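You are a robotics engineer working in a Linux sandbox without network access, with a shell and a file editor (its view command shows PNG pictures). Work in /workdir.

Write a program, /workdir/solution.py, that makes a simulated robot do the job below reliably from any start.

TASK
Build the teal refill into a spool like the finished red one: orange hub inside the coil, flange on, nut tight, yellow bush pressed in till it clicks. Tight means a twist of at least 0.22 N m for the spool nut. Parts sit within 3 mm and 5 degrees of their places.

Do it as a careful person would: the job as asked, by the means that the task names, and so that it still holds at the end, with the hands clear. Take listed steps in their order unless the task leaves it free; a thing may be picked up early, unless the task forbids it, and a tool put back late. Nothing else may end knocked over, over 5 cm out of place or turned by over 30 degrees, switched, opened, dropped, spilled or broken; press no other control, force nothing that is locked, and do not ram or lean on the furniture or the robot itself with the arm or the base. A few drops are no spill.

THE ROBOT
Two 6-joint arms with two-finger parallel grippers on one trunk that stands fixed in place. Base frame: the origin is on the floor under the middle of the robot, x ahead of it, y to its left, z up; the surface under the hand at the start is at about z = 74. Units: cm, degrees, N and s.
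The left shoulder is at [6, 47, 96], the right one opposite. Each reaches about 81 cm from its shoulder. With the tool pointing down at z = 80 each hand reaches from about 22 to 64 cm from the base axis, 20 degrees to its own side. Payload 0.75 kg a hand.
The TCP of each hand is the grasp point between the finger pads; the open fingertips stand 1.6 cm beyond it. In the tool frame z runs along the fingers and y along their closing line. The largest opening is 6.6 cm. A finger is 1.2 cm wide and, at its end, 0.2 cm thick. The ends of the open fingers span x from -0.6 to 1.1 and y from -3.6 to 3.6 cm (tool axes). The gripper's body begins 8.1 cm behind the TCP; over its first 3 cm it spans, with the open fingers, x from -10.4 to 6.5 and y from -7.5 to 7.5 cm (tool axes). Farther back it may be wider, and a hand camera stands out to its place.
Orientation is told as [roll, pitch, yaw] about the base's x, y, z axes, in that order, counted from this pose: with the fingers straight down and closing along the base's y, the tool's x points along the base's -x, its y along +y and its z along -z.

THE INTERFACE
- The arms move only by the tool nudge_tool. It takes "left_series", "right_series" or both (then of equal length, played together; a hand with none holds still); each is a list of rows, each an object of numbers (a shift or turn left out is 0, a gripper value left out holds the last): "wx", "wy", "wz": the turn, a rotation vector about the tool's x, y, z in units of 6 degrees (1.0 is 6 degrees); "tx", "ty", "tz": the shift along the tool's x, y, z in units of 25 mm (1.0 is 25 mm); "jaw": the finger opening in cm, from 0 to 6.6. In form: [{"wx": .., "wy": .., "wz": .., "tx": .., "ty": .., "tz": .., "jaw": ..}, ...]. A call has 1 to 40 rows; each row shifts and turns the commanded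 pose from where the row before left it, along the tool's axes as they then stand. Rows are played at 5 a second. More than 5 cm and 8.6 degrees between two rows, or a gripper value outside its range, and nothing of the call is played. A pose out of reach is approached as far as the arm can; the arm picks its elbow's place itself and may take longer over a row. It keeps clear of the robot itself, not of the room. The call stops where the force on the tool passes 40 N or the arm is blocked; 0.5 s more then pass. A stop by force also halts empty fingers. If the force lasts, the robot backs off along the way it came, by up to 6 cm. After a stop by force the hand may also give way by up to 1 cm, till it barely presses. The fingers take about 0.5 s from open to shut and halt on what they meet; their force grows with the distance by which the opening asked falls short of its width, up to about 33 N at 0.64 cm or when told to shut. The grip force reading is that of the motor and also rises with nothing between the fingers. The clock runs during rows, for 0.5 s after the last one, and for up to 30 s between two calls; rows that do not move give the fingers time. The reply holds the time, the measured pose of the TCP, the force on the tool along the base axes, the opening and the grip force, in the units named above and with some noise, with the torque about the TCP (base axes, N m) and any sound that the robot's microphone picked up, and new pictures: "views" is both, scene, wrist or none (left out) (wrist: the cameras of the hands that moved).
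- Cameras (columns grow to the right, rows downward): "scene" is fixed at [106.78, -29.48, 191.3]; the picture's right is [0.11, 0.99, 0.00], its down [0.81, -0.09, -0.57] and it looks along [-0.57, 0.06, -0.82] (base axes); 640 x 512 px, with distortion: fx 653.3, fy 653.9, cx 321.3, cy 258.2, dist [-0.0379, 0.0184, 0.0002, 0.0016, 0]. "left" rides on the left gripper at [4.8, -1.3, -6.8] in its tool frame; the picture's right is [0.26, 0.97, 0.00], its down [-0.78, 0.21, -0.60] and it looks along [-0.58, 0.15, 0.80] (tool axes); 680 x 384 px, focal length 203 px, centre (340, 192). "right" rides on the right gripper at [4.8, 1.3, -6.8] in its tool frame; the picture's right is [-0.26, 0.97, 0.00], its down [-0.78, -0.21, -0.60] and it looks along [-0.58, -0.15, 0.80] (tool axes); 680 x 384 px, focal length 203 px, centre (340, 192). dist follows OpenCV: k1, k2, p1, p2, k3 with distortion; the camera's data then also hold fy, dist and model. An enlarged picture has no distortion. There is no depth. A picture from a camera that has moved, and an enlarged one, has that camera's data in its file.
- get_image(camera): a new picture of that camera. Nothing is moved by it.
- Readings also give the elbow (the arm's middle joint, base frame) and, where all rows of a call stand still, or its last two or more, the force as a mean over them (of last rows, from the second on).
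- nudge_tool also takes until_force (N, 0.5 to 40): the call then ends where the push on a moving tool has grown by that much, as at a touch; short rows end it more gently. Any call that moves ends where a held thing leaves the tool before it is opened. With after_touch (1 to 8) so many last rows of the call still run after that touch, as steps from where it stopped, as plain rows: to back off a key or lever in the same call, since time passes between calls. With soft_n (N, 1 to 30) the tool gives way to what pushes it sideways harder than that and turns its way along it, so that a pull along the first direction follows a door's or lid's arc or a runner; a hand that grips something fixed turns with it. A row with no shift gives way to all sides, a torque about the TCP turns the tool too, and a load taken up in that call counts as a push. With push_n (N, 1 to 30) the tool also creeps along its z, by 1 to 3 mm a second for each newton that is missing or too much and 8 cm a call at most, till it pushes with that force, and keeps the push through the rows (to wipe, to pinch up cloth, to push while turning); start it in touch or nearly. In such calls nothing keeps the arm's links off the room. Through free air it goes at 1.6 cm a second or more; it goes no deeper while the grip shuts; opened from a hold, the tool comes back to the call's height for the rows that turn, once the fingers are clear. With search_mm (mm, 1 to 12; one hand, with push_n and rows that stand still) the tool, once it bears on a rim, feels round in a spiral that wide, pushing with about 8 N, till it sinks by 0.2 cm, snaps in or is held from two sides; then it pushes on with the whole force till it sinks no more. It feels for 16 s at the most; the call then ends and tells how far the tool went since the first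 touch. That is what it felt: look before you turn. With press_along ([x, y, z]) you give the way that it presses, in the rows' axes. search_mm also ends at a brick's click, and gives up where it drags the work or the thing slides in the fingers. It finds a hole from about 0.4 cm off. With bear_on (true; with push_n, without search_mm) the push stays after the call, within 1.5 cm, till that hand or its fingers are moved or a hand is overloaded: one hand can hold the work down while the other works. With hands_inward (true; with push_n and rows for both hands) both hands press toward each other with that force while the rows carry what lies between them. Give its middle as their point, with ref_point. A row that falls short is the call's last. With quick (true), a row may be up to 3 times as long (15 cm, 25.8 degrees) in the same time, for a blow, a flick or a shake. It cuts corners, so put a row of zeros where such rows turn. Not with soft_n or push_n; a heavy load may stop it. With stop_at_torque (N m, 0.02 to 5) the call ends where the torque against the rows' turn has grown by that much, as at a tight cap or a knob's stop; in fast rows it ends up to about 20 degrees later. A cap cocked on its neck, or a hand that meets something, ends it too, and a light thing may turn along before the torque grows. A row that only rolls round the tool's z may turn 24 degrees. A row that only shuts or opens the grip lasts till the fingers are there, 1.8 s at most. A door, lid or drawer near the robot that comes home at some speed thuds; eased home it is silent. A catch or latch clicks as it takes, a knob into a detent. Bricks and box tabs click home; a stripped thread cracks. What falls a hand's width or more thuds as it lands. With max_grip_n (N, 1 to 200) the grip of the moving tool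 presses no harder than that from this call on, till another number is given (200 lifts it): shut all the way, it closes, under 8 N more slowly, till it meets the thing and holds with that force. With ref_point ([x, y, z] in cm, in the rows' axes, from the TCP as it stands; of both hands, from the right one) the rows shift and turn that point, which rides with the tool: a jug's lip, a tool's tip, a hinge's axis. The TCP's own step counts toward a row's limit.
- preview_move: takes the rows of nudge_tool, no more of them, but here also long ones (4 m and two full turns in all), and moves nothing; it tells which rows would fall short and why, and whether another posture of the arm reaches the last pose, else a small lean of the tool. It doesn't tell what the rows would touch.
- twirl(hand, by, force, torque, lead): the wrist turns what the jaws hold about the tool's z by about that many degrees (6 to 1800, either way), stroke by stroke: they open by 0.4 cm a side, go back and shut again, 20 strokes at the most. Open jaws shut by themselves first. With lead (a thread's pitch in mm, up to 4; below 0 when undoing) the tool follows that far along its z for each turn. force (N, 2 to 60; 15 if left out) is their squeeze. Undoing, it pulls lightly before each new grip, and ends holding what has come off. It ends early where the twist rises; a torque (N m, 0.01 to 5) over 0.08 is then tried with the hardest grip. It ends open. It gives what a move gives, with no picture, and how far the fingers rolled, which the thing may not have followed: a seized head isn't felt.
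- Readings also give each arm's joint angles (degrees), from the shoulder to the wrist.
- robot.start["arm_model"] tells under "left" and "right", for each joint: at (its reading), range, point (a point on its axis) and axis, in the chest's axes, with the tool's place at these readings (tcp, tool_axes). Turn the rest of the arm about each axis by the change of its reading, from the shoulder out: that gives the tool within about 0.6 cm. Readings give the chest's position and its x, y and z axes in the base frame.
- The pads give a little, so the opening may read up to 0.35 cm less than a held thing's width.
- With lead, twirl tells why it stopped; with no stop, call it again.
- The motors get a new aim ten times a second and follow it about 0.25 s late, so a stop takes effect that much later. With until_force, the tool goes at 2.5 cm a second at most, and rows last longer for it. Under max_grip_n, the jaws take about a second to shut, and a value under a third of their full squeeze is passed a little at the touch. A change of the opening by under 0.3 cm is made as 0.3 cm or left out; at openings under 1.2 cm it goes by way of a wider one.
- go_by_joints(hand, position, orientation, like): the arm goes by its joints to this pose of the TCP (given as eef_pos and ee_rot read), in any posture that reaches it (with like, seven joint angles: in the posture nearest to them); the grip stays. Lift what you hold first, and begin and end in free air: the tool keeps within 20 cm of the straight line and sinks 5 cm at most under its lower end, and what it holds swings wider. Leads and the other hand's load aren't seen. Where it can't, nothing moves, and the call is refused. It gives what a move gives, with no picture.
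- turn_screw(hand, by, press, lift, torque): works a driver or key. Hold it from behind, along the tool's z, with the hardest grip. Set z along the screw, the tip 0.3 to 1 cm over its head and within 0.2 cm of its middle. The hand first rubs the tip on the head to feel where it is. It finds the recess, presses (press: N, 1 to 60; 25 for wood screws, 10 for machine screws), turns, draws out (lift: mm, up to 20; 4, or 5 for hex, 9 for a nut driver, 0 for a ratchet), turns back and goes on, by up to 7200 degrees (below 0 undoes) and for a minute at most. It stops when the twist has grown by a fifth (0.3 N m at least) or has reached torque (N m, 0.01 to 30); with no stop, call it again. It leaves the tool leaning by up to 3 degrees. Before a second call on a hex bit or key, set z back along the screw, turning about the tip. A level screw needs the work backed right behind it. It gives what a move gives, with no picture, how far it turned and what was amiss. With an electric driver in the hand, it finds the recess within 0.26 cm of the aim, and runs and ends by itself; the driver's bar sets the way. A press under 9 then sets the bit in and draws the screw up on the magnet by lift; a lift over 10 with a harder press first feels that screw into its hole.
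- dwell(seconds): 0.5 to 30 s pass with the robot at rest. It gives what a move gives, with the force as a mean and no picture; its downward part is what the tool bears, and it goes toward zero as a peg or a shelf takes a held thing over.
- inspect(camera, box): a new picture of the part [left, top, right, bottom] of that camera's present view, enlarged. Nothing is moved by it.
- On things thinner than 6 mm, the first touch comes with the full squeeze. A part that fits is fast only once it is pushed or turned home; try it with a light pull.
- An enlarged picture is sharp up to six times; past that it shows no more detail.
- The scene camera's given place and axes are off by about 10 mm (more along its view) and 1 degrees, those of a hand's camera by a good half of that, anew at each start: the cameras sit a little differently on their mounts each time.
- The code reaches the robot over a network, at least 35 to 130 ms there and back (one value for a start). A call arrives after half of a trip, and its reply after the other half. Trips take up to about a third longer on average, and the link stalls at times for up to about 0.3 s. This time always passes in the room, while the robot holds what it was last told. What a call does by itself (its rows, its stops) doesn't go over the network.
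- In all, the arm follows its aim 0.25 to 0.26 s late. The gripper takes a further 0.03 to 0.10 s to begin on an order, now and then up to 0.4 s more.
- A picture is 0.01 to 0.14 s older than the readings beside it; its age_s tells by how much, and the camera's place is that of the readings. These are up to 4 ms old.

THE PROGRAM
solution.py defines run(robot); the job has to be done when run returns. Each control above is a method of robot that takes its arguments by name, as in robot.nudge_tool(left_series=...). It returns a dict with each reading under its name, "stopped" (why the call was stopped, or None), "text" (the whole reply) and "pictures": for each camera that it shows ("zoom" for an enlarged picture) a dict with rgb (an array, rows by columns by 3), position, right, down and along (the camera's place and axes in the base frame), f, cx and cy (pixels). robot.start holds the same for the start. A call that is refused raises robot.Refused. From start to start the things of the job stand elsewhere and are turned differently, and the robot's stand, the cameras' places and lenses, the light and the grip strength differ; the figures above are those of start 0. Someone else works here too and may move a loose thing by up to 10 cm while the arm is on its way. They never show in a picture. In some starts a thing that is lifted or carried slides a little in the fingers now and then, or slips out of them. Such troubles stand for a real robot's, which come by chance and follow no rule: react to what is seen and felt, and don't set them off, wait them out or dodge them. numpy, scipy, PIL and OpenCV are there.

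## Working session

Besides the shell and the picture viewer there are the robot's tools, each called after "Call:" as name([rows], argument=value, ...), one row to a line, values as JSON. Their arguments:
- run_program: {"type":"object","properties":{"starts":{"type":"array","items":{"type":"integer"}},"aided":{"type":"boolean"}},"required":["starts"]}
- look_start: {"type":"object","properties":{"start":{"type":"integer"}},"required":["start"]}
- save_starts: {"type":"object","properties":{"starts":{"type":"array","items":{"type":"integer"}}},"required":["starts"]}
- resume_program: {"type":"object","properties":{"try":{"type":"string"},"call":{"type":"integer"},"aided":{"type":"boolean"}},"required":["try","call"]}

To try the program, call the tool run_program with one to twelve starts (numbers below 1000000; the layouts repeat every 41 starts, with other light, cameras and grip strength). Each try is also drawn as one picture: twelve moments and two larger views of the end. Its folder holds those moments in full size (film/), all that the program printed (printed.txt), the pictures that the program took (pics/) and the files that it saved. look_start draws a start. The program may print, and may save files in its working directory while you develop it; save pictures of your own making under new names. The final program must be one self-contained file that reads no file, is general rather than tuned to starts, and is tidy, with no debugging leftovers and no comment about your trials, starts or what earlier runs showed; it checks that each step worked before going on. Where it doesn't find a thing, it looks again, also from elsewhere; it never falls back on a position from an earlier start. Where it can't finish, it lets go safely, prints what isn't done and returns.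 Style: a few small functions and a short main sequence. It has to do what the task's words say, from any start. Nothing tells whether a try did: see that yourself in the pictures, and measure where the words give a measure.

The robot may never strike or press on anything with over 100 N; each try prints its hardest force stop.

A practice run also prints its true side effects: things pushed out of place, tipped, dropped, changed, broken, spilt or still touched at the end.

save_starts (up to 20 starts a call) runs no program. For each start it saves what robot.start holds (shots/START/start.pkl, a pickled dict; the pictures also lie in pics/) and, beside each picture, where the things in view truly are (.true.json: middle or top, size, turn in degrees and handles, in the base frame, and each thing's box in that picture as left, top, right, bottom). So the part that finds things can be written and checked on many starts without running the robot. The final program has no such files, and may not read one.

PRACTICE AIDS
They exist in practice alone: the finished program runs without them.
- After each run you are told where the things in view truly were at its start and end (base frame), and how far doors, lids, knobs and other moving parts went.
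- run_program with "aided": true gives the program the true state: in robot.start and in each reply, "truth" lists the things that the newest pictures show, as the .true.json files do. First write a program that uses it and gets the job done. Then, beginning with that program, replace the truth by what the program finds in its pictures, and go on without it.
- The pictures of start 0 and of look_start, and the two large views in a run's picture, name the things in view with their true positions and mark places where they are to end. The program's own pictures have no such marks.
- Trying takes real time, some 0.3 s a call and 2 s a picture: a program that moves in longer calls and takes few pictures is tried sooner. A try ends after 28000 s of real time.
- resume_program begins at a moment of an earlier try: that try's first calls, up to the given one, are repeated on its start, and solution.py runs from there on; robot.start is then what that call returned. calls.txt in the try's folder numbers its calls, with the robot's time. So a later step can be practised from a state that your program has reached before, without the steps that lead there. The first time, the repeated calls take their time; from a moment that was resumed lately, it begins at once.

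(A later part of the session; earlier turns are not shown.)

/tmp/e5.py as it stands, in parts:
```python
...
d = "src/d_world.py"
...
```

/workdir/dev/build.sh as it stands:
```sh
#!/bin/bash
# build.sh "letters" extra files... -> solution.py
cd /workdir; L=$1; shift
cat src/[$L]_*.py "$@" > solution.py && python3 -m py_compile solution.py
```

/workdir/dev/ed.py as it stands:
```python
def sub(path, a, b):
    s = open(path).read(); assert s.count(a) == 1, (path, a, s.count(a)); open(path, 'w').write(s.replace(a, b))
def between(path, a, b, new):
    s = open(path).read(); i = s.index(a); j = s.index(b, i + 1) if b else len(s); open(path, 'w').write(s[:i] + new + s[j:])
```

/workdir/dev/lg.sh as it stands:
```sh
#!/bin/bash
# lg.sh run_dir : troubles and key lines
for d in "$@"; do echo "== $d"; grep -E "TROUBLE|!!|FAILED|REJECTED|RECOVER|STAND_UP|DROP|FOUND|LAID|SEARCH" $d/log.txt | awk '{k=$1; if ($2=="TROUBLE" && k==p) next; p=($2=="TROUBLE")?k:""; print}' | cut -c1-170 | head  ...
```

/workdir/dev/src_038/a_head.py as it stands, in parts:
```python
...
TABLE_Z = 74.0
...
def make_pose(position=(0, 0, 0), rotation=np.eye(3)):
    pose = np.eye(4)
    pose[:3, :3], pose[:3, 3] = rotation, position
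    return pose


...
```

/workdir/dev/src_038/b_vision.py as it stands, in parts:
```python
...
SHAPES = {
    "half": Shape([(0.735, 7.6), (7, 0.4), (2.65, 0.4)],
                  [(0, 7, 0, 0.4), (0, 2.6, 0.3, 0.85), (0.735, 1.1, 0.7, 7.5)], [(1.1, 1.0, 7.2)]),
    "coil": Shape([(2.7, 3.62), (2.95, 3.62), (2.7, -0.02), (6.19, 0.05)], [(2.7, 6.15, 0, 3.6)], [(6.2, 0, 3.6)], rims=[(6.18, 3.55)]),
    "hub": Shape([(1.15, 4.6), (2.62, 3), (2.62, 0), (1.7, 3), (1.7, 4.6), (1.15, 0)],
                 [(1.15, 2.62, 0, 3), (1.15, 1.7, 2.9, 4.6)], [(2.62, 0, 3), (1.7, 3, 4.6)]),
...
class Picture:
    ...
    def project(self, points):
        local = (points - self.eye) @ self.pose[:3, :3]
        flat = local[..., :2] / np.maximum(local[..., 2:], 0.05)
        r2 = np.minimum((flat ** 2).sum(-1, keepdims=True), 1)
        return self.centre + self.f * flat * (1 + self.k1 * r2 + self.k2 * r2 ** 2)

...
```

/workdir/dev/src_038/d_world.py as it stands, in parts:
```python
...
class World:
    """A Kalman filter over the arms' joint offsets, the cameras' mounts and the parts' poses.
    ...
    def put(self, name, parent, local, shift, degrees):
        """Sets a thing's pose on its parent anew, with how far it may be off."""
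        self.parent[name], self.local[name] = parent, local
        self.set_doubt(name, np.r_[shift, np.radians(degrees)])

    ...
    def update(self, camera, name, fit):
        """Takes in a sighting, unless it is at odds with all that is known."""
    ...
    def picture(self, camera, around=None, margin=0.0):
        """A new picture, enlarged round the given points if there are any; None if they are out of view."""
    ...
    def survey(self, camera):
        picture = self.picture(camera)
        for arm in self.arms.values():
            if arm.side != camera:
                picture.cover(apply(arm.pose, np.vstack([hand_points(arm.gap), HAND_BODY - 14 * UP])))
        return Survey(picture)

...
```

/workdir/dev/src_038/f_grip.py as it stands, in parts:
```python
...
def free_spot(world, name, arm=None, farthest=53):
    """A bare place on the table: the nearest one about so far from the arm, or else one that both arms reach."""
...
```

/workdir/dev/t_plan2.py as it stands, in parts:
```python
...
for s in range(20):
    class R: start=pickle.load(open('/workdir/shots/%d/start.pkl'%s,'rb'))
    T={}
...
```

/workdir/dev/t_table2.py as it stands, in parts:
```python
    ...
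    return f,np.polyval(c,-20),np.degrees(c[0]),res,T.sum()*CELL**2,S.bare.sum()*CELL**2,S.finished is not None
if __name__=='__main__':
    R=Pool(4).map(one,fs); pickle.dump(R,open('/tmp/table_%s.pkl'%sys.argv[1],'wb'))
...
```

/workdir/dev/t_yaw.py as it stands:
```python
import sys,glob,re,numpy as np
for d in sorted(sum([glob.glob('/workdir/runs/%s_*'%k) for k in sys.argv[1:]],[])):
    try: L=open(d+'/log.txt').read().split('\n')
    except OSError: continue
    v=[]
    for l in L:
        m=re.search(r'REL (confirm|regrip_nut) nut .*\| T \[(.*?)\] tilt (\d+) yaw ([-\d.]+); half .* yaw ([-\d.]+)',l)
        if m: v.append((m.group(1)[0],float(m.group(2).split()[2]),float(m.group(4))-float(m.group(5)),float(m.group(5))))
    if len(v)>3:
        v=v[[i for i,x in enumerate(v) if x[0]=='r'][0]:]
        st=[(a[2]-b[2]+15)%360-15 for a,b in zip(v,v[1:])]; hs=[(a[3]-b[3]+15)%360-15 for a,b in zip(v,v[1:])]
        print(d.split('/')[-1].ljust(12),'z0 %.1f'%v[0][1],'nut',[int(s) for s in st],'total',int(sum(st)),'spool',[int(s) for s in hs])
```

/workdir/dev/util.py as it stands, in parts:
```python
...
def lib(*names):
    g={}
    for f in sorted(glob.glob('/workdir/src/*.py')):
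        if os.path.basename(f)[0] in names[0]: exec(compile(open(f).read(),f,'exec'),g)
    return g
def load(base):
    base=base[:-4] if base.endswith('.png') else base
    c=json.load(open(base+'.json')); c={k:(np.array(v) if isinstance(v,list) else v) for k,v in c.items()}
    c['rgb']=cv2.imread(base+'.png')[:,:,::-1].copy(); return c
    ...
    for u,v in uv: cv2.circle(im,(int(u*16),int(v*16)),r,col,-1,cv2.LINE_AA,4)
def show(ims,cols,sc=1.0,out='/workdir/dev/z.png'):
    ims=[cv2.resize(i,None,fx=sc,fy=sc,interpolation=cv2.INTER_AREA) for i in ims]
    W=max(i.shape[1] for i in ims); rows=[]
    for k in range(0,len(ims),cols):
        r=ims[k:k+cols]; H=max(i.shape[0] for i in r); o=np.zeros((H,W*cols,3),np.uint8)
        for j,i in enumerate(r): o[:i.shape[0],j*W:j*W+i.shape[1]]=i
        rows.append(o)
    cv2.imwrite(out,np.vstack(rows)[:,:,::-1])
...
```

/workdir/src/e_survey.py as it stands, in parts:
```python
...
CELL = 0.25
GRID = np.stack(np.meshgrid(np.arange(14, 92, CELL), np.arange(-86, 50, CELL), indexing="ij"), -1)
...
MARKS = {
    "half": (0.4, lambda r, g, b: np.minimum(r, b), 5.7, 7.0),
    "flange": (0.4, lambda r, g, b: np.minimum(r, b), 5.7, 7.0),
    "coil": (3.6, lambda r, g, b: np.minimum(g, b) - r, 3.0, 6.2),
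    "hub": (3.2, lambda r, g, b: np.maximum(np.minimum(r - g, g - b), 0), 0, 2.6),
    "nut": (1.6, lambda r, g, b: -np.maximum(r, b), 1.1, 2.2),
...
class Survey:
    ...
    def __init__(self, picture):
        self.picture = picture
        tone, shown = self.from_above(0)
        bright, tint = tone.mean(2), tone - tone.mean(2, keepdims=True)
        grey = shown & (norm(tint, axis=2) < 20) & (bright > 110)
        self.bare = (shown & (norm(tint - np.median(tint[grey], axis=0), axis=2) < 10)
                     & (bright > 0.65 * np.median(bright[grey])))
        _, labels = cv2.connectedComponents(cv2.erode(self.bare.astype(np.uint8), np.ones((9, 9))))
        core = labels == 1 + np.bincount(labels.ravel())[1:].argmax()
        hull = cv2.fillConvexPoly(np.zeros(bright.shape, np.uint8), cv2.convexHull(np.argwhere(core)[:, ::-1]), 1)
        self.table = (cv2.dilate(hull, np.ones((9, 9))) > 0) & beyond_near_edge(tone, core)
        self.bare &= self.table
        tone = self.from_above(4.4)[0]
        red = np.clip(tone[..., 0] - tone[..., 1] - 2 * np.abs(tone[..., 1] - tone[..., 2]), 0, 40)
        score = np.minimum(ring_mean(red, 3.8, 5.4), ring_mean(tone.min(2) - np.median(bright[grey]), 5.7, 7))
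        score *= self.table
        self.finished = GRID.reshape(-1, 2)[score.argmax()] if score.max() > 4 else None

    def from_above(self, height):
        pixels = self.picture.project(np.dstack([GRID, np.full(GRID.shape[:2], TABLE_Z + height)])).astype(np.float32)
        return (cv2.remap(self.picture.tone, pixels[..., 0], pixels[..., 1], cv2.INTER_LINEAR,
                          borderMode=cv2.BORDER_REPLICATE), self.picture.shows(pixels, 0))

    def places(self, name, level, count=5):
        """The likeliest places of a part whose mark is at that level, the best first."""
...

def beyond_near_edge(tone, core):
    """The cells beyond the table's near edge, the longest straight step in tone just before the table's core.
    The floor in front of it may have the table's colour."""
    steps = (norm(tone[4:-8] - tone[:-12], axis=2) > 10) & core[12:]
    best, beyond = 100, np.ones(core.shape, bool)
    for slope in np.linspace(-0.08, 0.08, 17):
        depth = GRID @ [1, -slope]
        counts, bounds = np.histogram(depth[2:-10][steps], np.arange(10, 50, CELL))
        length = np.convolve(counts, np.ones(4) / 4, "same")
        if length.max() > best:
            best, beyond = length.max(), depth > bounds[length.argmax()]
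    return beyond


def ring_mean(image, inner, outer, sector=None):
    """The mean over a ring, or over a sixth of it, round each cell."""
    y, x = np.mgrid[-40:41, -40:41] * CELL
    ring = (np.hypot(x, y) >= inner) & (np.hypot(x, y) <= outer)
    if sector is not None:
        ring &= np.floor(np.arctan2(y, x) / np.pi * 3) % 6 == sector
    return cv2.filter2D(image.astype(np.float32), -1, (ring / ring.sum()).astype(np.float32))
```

```bash
cd /workdir && cat > dev/t_shots.py <<'E'
import sys; sys.path.insert(0,'/workdir/dev')
from util import *
from multiprocessing import Pool
g=lib('abcdefg'); globals().update(g)
def one(n):
    class R: start=pickle.load(open('/workdir/shots/%d/start.pkl'%n,'rb'))
    R.get_image=staticmethod(lambda camera: R.start)
    w=World(R); S=w.survey('scene')
    T=json.load(open('/workdir/shots/%d/pics/000_scene.true.json'%n)); T=T if isinstance(T,list) else T['things']
    T={t['name'].split()[-1]:t for t in T}
    ranks={}
    for name in SHAPES:
        if name not in T: ranks[name]='hid'; continue
        pl=S.places(name,TABLE_Z+MARKS[name][0]); d=[norm(p-np.array(T[name]['centre'][:2])) for p in pl]
        k=[i for i,x in enumerate(d) if x<4.5]; ranks[name]=k[0] if k else 'MISS'
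    for name in SHAPES:
        if name in T: w.put(name,None,make_pose([*T[name]['centre'][:2],74]),(1,1,1),(1,1,1))
    w.survey=lambda c:S
    spots={}
    for name in ('hub','coil','half'):
        try: spots[name]=free_spot(w,name,w.arms['right'] if name=='half' else None)[:2] if name in T else None
        except Trouble: spots[name]='none'
    fin=None if 'spool' not in T else (99 if S.finished is None else round(norm(S.finished-T['spool']['centre'][:2]),1))
    top=cv2.remap(S.picture.rgb,*np.moveaxis(S.picture.project(np.dstack([GRID,np.full(GRID.shape[:2],TABLE_Z)])).astype(np.float32),-1,0).copy(),cv2.INTER_LINEAR)
    top[S.table&~S.bare]=top[S.table&~S.bare]//2+np.uint8([100,0,0])
    cv2.drawContours(top,cv2.findContours(S.table.astype(np.uint8),cv2.RETR_EXTERNAL,cv2.CHAIN_APPROX_SIMPLE)[0],-1,(0,255,0),3)
    for name,col in (('hub',(255,120,0)),('coil',(0,200,255)),('half',(0,0,255))):
        if isinstance(spots[name],np.ndarray): c=((spots[name]-GRID[0,0])/CELL).astype(int); cv2.circle(top,(int(c[1]),int(c[0])),int(SHAPES[name].radius/CELL),col,3)
    cv2.putText(top,str(n),(5,305),0,1.3,(255,255,0),3)
    return n,ranks,fin,spots,top
if __name__=='__main__':
    ns=[n for n in map(int,os.listdir('/workdir/shots')) if n>=int(sys.argv[1])]
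    R=Pool(2).map(one,sorted(ns))
    for n,ranks,fin,spots,_ in R:
        odd={k:v for k,v in ranks.items() if v not in (0,1)}
        if odd or (fin or 0)>4.5 or any(isinstance(v,str) for v in spots.values()): print(n,odd,fin,[k for k,v in spots.items() if isinstance(v,str)])
    show([r[4] for r in R[:40]],5,0.48); show([r[4] for r in R[40:80]],5,0.48,'/workdir/dev/z2.png')
E
python3 dev/t_shots.py 164
```

```text
166 {'flange': 'MISS'} None []
167 {} 5.1 []
209 {} 57.0 []
216 {'coil': 'MISS', 'flange': 'MISS'} 3.3 []
223 {'bush': 2} None []
246 {'bush': 2} None []
252 {'nut': 'MISS'} 0.9 []
257 {'flange': 'MISS'} None []
258 {'nut': 2} 1.4 []
261 {'half': 2, 'coil': 'MISS', 'hub': 'MISS', 'nut': 'MISS', 'bush': 'MISS'} None []
287 {'half': 2} 45.9 []
292 {'nut': 'MISS'} 2.1 []
294 {'nut': 3} None []
297 {'half': 'MISS', 'flange': 'MISS'} None []
302 {'coil': 'MISS', 'flange': 'MISS'} None []
```

View /workdir/dev/z.png

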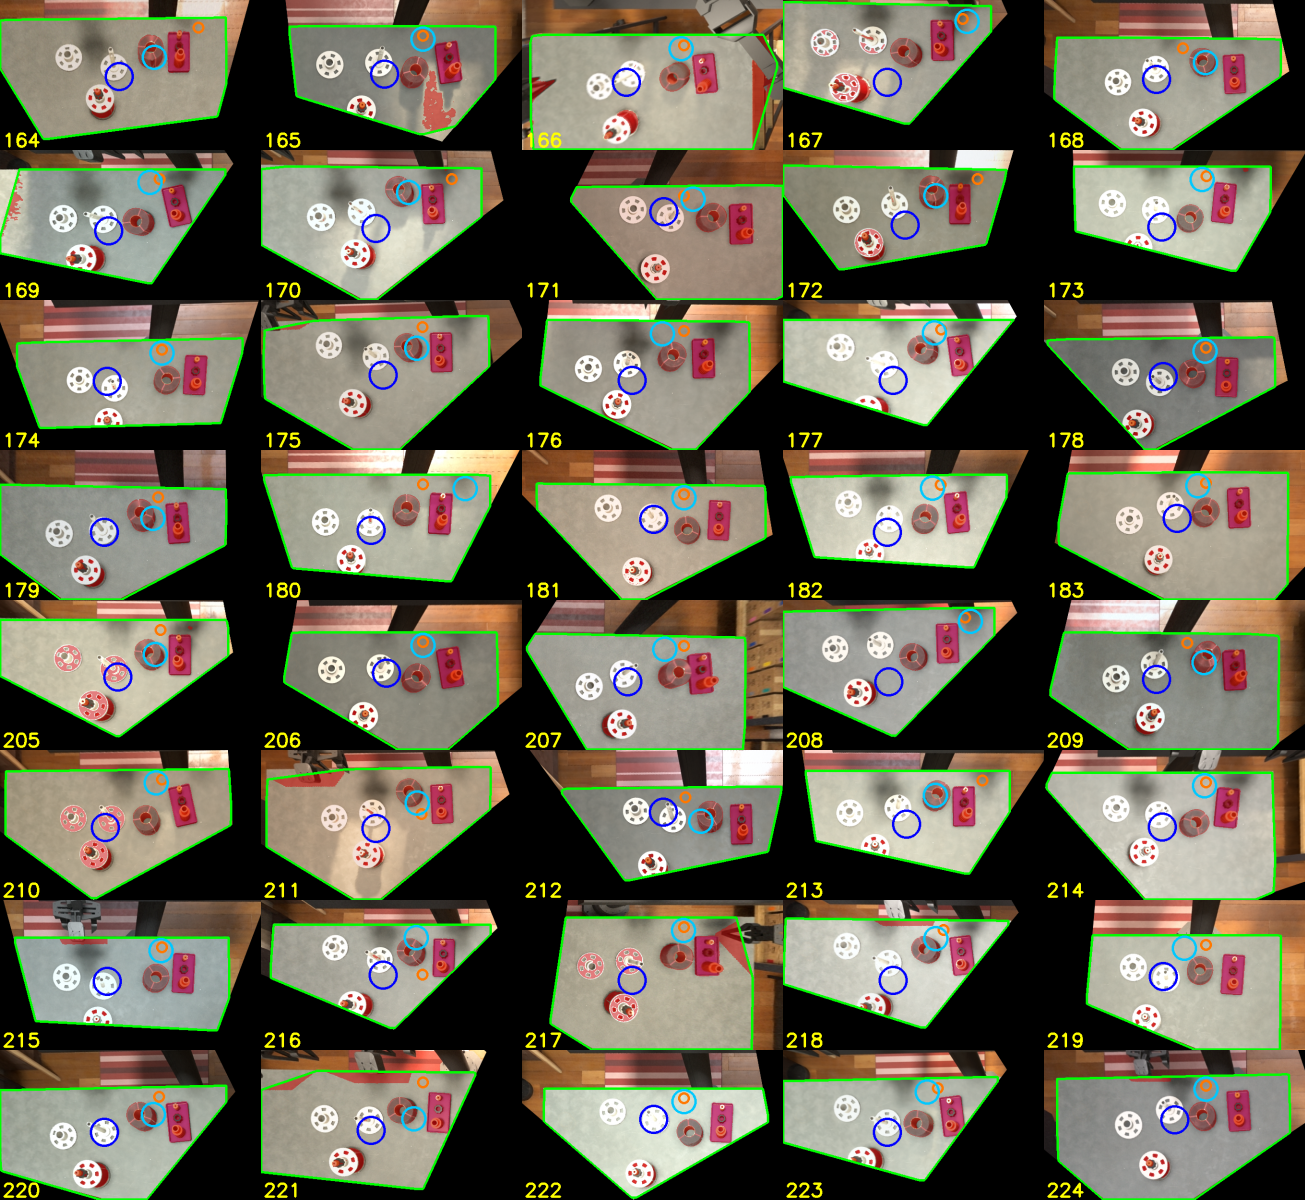

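View /workdir/dev/z2.png

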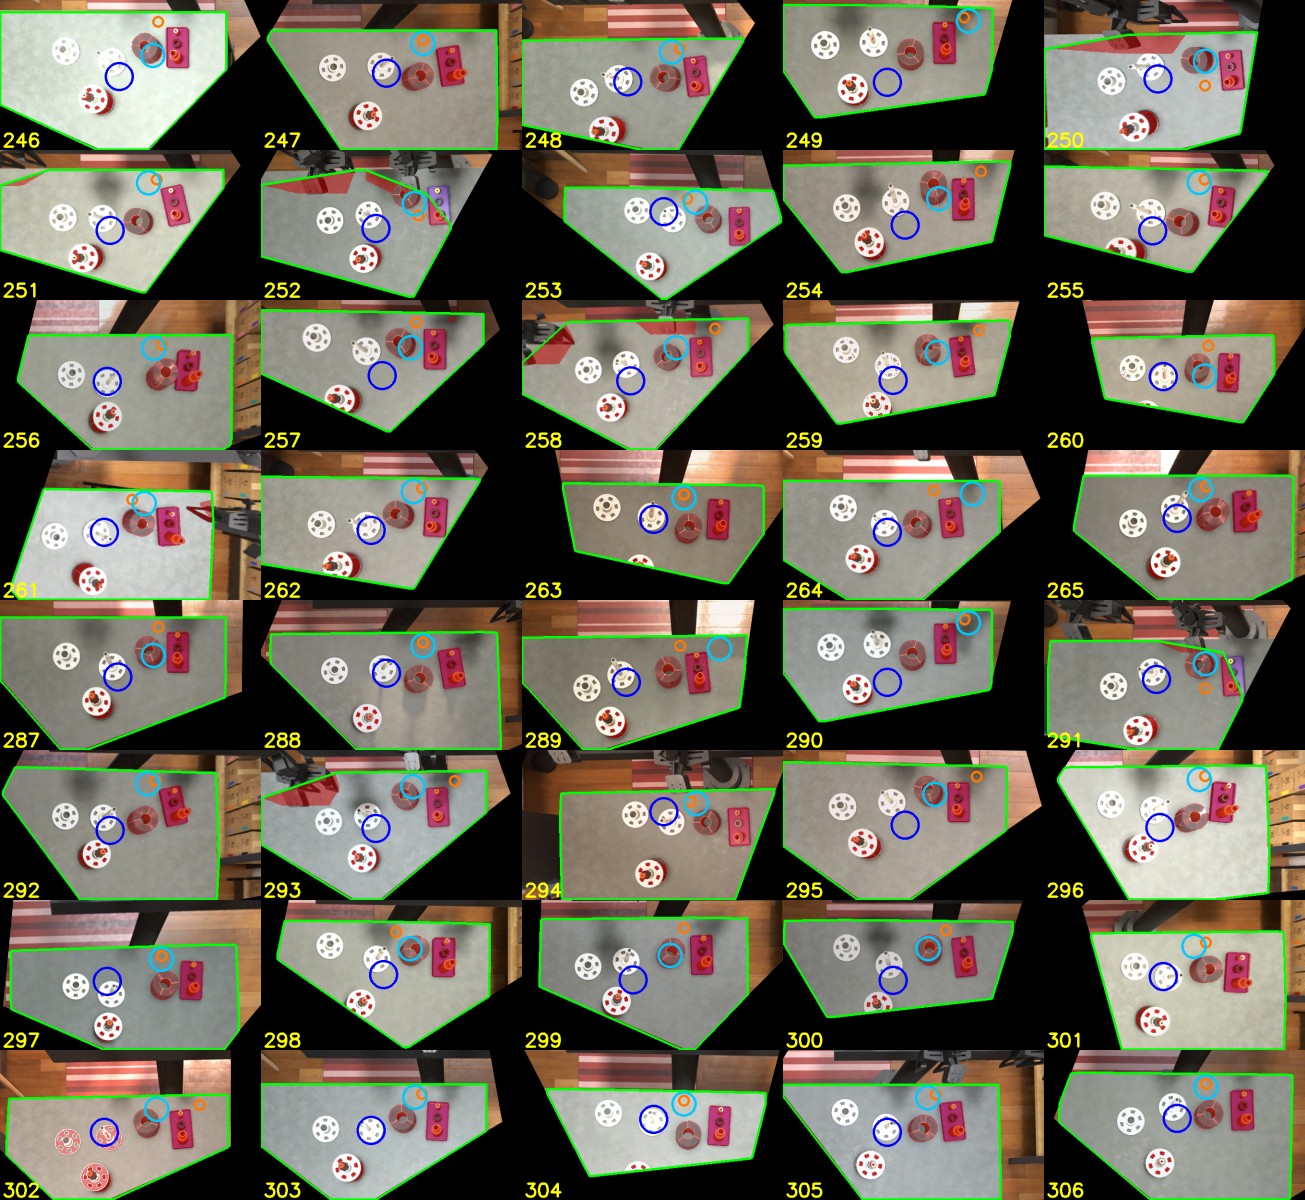

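```bash
cd /workdir && cat > dev/t_shots2.py <<'E'
import sys; sys.path.insert(0,'/workdir/dev')
from util import *
from multiprocessing import Pool
g=lib('abcdefg'); globals().update(g)
def one(n):
    class R: start=pickle.load(open('/workdir/shots/%d/start.pkl'%n,'rb'))
    R.get_image=staticmethod(lambda camera: R.start)
    w=World(R); S=w.survey('scene')
    T=json.load(open('/workdir/shots/%d/pics/000_scene.true.json'%n)); T=T if isinstance(T,list) else T['things']
    T={t['name'].split()[-1]:t for t in T}
    off=S.places('coil',TABLE_Z+3.6)[0]-T['coil']['centre'][:2]
    ranks={}
    for name in SHAPES:
        if name not in T: ranks[name]='hid'; continue
        pl=S.places(name,TABLE_Z+MARKS[name][0]); d=[norm(p-off-np.array(T[name]['centre'][:2])) for p in pl]
        k=[i for i,x in enumerate(d) if x<2.5]; ranks[name]=k[0] if k else 'MISS'
    fin=None
    if S.finished is not None:
        tone=S.from_above(4.4)[0]; t0,shown=S.from_above(0); bright=t0.mean(2)
        red = np.clip(tone[..., 0] - tone[..., 1] - 2 * np.abs(tone[..., 1] - tone[..., 2]), 0, 40)
        c=tuple(((S.finished-GRID[0,0])/CELL).round().astype(int))
        fin=(S.finished-off, round(float(ring_mean(red,3.8,5.4)[c]),1), round(float(ring_mean(S.table,0,7)[c]),2))
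    return n,off,ranks,fin,T.get('spool',{}).get('centre')
if __name__=='__main__':
    ns=[n for n in map(int,os.listdir('/workdir/shots')) if n>=int(sys.argv[1])]
    for n,off,ranks,fin,true in Pool(2).map(one,sorted(ns)):
        odd={k:v for k,v in ranks.items() if v not in (0,1)}
        if odd or fin is None or fin[0][0]<56 or (true and norm(fin[0]-true[:2])>3): print(n,off.round(1),odd,fin,true)
E
python3 dev/t_shots2.py 0
```

```text
15 [ 0.1 -0.2] {'hub': 2} (array([ 78.15, -37.1 ]), 13.7, 1.0) [79.2, -36.7, 78.3]
165 [-0.6 -1.2] {} (array([ 28.15, -26.6 ]), 11.6, 0.51) None
167 [-1.2  0. ] {} (array([ 63.75, -41.5 ]), 10.9, 1.0) [62.1, -46.6, 78.3]
209 [ 3.3 -3.2] {'half': 'MISS', 'hub': 4, 'flange': 'MISS', 'nut': 'MISS', 'bush': 'MISS'} (array([ 27.45, -59.3 ]), 19.0, 0.51) [79.3, -32.6, 78.3]
223 [1.  1.8] {'bush': 2} (array([ 70.55, -41.75]), 6.4, 0.79) None
246 [-2.8 -0.3] {'bush': 2} (array([ 70.05, -32.95]), 11.4, 1.0) None
252 [0.8 0.3] {'nut': 'MISS'} (array([ 69.25, -30.3 ]), 15.2, 1.0) [69.5, -30.8, 78.3]
255 [ 1.2 -0.9] {'flange': 'MISS'} (array([ 66.3, -38.8]), 9.1, 0.73) [66.5, -36.9, 78.3]
258 [1.1 0.4] {'nut': 2} (array([ 68.85, -37.4 ]), 14.7, 1.0) [68.9, -37.9, 78.3]
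260 [-0.5 -1.5] {} None None
261 [ 1.  -5.9] {'half': 2} (array([ 78.  , -35.85]), 13.9, 1.0) None
263 [-1.  -1.6] {} (array([ 32.7 , -20.65]), 14.4, 0.52) None
265 [ 3.2 -2. ] {'half': 'MISS', 'hub': 2, 'flange': 'MISS', 'nut': 'MISS', 'bush': 'MISS'} (array([ 24. , -52.7]), 17.5, 0.51) None
287 [ 0.2 -0.5] {'half': 2} (array([ 28.05, -12.7 ]), 13.5, 0.94) [69.7, -32.9, 78.3]
294 [1.1 0.4] {'nut': 3} (array([ 76.1 , -16.65]), 13.6, 1.0) None
```

```bash
cd /workdir && cat > dev/t_shots3.py <<'E'
import sys; sys.path.insert(0,'/workdir/dev')
from util import *
g=lib('abcdefg'); globals().update(g)
ims=[]
for a in sys.argv[1:]:
    n,name=a.split(':'); n=int(n)
    class R: start=pickle.load(open('/workdir/shots/%d/start.pkl'%n,'rb'))
    R.get_image=staticmethod(lambda camera: R.start)
    w=World(R); S=w.survey('scene')
    T=json.load(open('/workdir/shots/%d/pics/000_scene.true.json'%n)); T=T if isinstance(T,list) else T['things']
    T={t['name'].split()[-1]:t for t in T}
    lv=TABLE_Z+MARKS[name][0]; im=S.picture.rgb.copy()
    pl=S.places(name,lv); print(a,T[name]['centre'],np.array(pl).round(1).tolist(),S.finished)
    for k,p in enumerate(pl):
        u,v=S.picture.project(np.r_[p,lv]); cv2.circle(im,(int(u),int(v)),3,(255,255,0),-1); cv2.putText(im,str(k),(int(u)+3,int(v)),0,0.5,(255,255,0),2)
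    for t in T.values():
        u,v=S.picture.project(np.r_[t['centre'][:2],lv]); cv2.circle(im,(int(u),int(v)),2,(255,0,255),-1)
    ims.append(im[180:])
show(ims,2)
E
python3 dev/t_shots3.py 209:coil 265:coil 255:flange 292:nut 261:half 287:half
```

```text
209:coil [47.2, -3.8, 75.8] [[50.5, -7.0], [45.2, -3.5], [54.5, -2.2], [40.8, -8.2], [47.5, -12.5]] [ 30.75 -62.5 ]
265:coil [50.0, -2.2, 75.8] [[53.2, -4.2], [43.8, -5.5], [58.5, -0.8], [48.0, 7.5], [48.5, -0.2]] [ 27.25 -54.75]
255:flange [42.9, -50.2, 74.9] [[43.0, -53.8], [46.8, -30.2], [57.8, -45.5], [50.5, -59.0], [34.2, -56.8]] [ 67.5  -39.75]
292:nut [41.0, 6.4, 75.1] [[42.5, 2.0], [49.2, -53.0], [50.8, -11.8], [24.2, -28.8], [68.0, -46.2]] [ 69.25 -38.75]
261:half [56.3, -31.7, 77.8] [[53.2, 11.0], [58.8, -57.8], [57.2, -36.0], [40.5, 20.0], [90.0, -43.0]] [ 79.   -41.75]
287:half [49.3, -26.8, 77.8] [[43.5, -51.2], [66.8, -35.8], [49.0, -27.5], [30.0, -1.2], [59.5, -29.5]] [ 28.25 -13.25]
```

View /workdir/dev/z.png

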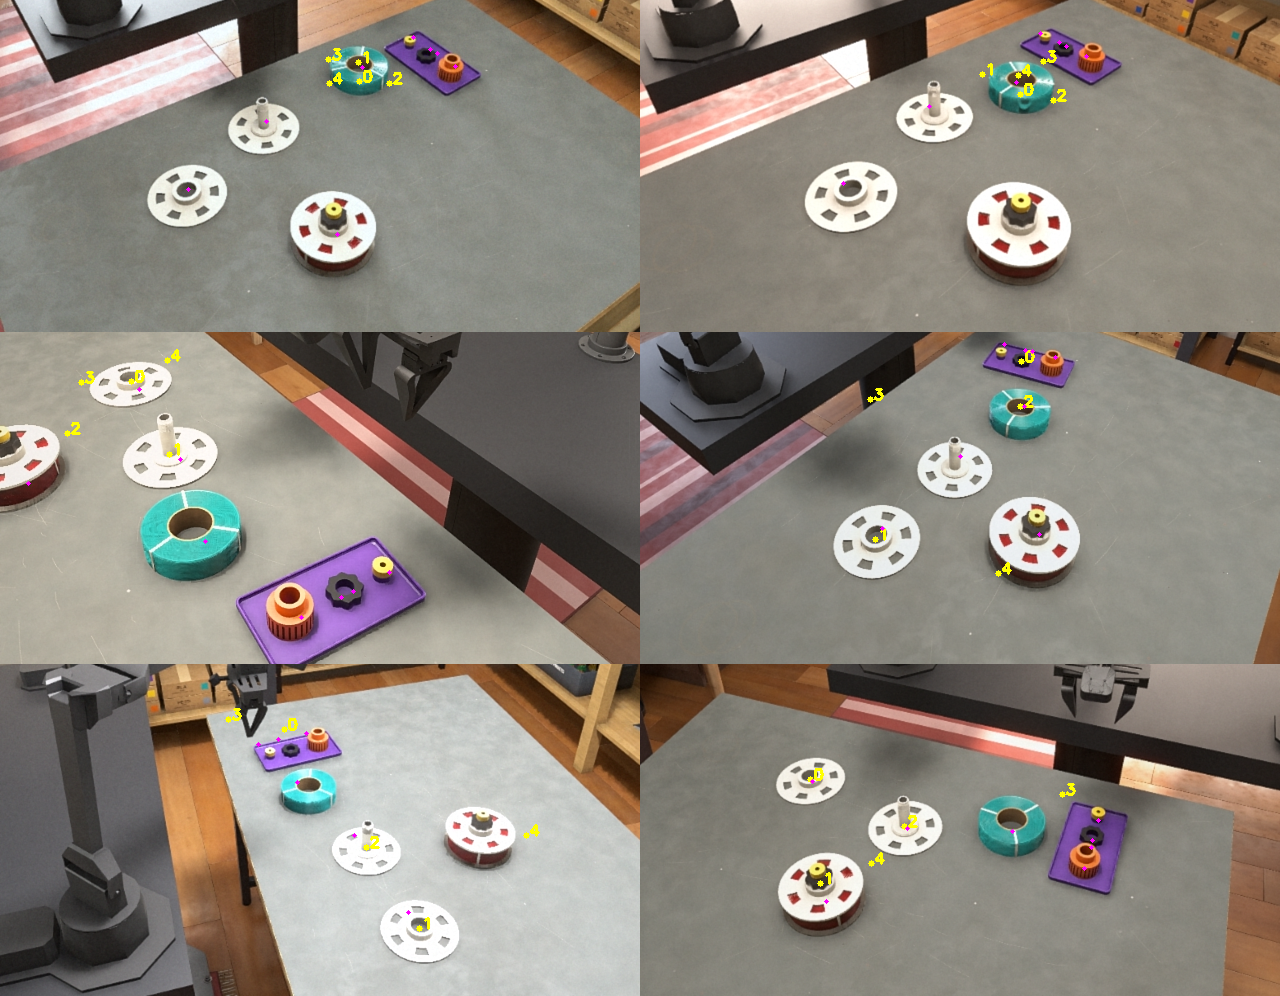

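```bash
cd /workdir && python3 - <<'E'
import sys; sys.path.insert(0,'dev')
from ed import *
p='src/e_survey.py'
sub(p,'''        self.table = (cv2.dilate(hull, np.ones((9, 9))) > 0) & beyond_near_edge(tone, core)
''','''        depth = beyond_near_edge(tone, core)
        self.table = (cv2.dilate(hull, np.ones((9, 9))) > 0) & (depth > 0)
''')
sub(p,"score *= self.table\n","score *= self.table & (depth > 14)\n")
between(p,"def beyond_near_edge","def ring_mean",'''def beyond_near_edge(tone, core):
    """How far each cell lies beyond the table's near edge, the longest straight step in tone just before the
    table's core. The floor in front of it may have the colour of the table or of the finished spool."""
    steps = (norm(tone[4:-8] - tone[:-12], axis=2) > 10) & core[12:]
    longest, beyond = 25 / CELL, np.full(core.shape, np.inf)
    for slope in np.linspace(-0.08, 0.08, 17):
        depth = GRID @ [1, -slope]
        counts, bounds = np.histogram(depth[2:-10][steps], np.arange(10, 50, CELL))
        lengths = np.convolve(counts, np.ones(4) / 4, "same")
        if lengths.max() > longest:
            longest, beyond = lengths.max(), depth - bounds[lengths.argmax()]
    return beyond


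''')
E
python3 dev/t_shots2.py 0 | cut -c1-150
cat > dev/t_coil.py <<'E'
import sys; sys.path.insert(0,'/workdir/dev')
from util import *
from multiprocessing import Pool
g=lib('abcdefg'); globals().update(g)
def one(n):
    class R: start=pickle.load(open('/workdir/shots/%d/start.pkl'%n,'rb'))
    R.get_image=staticmethod(lambda camera: R.start)
    w=World(R); S=w.survey('scene')
    T=json.load(open('/workdir/shots/%d/pics/000_scene.true.json'%n)); T=T if isinstance(T,list) else T['things']
    T={t['name'].split()[-1]:t for t in T}
    off={}
    for name in SHAPES:
        if name not in T: continue
        pl=S.places(name,TABLE_Z+MARKS[name][0]); d=[p-np.array(T[name]['centre'][:2]) for p in pl]
        off[name]=np.array(d)
    ref=np.median([d[norm(d,axis=1).argmin()] for k,d in off.items()],0)
    return n,{k:(norm(d-ref,axis=1).min(),int(norm(d-ref,axis=1).argmin())) for k,d in off.items()}
if __name__=='__main__':
    R=Pool(2).map(one,sorted(map(int,os.listdir('/workdir/shots'))))
    for name in SHAPES:
        v=sorted([(round(float(o[name][0]),1),o[name][1],n) for n,o in R if name in o]); print(name,v[len(v)//2][0],v[-6:])
E
python3 dev/t_coil.py
```

```text
15 [ 0.1 -0.2] {'hub': 2} (array([ 78.15, -37.1 ]), 13.7, 1.0) [79.2, -36.7, 78.3]
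167 [-1.2  0. ] {} (array([ 63.75, -41.5 ]), 10.9, 1.0) [62.1, -46.6, 78.3]
209 [ 3.3 -3.2] {'half': 'MISS', 'hub': 4, 'flange': 'MISS', 'nut': 'MISS', 'bush': 'MISS'} (array([ 74.45, -29.3 ]), 12.1, 1.0) [79.3, -32.6, 78.3]
223 [1.  1.8] {'bush': 2} (array([ 70.55, -41.75]), 6.4, 0.79) None
246 [-2.8 -0.3] {'bush': 2} (array([ 70.05, -32.95]), 11.4, 1.0) None
252 [0.8 0.3] {'nut': 'MISS'} (array([ 69.25, -30.3 ]), 15.2, 1.0) [69.5, -30.8, 78.3]
255 [ 1.2 -0.9] {'flange': 'MISS'} (array([ 66.3, -38.8]), 9.1, 0.73) [66.5, -36.9, 78.3]
258 [1.1 0.4] {'nut': 2} (array([ 68.85, -37.4 ]), 14.7, 1.0) [68.9, -37.9, 78.3]
260 [-0.5 -1.5] {} None None
261 [ 1.  -5.9] {'half': 2} (array([ 78.  , -35.85]), 13.9, 1.0) None
265 [ 3.2 -2. ] {'half': 'MISS', 'hub': 2, 'flange': 'MISS', 'nut': 'MISS', 'bush': 'MISS'} (array([ 71.5 , -23.45]), 12.6, 1.0) None
294 [1.1 0.4] {'nut': 3} (array([ 76.1 , -16.65]), 13.6, 1.0) None
half 0.5 [(1.1, 1, 167), (1.1, 1, 257), (1.4, 1, 260), (1.4, 2, 261), (1.6, 1, 2), (1.6, 1, 255)]
coil 0.3 [(0.9, 0, 300), (1.0, 0, 302), (1.1, 0, 304), (1.2, 0, 4), (1.2, 0, 259), (1.6, 4, 265)]
hub 0.4 [(1.3, 0, 207), (1.3, 0, 254), (1.3, 0, 256), (1.4, 0, 164), (1.5, 1, 247), (1.7, 0, 296)]
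flange 0.8 [(1.9, 1, 261), (2.0, 0, 167), (2.0, 0, 257), (2.0, 0, 260), (2.4, 0, 249), (3.0, 0, 255)]
nut 0.5 [(1.5, 0, 296), (1.6, 0, 256), (1.7, 0, 1), (1.8, 0, 7), (2.0, 0, 292), (6.2, 4, 252)]
bush 0.3 [(0.9, 0, 256), (0.9, 0, 297), (1.1, 1, 261), (1.2, 0, 265), (1.2, 0, 292), (1.2, 0, 304)]
```

```bash
cd /workdir && dev/build.sh abcdefg dev/debug.py && N=7 dev/lg.sh runs/038_start{91,96,98,100,101,123,124,125,126,127,128} 2>&1 | grep -v "search_mm\|snap\|twists\|RECOVER\|^\[[0-9]*\] SEARCH" | cut -c1-130; python3 dev/t_yaw.py 038 | cut -c1-100
```

```text
== runs/038_start91
[103] TROUBLE in pick the hub is not where it was
== runs/038_start96
[60] TROUBLE in pick the coil is not where it was
[411] TROUBLE in move_to_spot the bush did not stay where it was set down
== runs/038_start98
[162]       REJECTED right coil
[258]       REJECTED right half
== runs/038_start100
[219]       REJECTED right half
[227]       REJECTED right half
== runs/038_start101
== runs/038_start123
== runs/038_start124
[321] TROUBLE in regrip_nut the nut is not seen on the spindle
== runs/038_start125
== runs/038_start126
[72]   !! nudge_tool {} stopped in row 5 (right hand): the held thing left the tool; the commanded pose is now the measured one []
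[72] TROUBLE in pick the right hand fell short: stopped in row 5 (right hand): the held thing left the tool; the commanded pose is
== runs/038_start127
[33] TROUBLE in pick the coil is not where it was
== runs/038_start128
038_start100 z0 6.4 nut [317, 321, 308, 152, 3, 0] total 1101 spool [2, 2, -1, 171, 21, 33]
038_start101 z0 6.4 nut [286, 320, 303, 172, 4, 1] total 1086 spool [1, 4, 1, 152, 19, 31]
038_start123 z0 6.4 nut [306, 315, 311, 165, 3] total 1100 spool [1, 1, 1, 153, 29]
038_start124 z0 6.4 nut [336, 0, 302, 323, 121, 3] total 1085 spool [1, 0, 5, -1, 184, 25]
038_start125 z0 6.4 nut [302, 319, 307, 155, 4] total 1087 spool [2, 4, -1, 166, 23]
038_start126 z0 6.4 nut [304, 318, 303, 157, 2] total 1084 spool [0, 6, 0, 167, 16]
038_start127 z0 6.4 nut [297, 306, 305, 176, 3, 1] total 1088 spool [1, 17, 0, 147, 20, 37]
038_start128 z0 6.4 nut [310, 324, 307, 163, 3, 1] total 1108 spool [4, 0, 0, 160, 20, 30]
038_start91  z0 6.4 nut [301, 316, 305, 161, 4] total 1087 spool [1, 8, -1, 161, 24]
038_start96  z0 6.4 nut [286, 321, 307, 168, 3] total 1085 spool [2, 3, -1, 154, 24]
038_start98  z0 6.4 nut [330, 309, 323, 121, 3] total 1086 spool [5, -1, 2, 179, 31]
```

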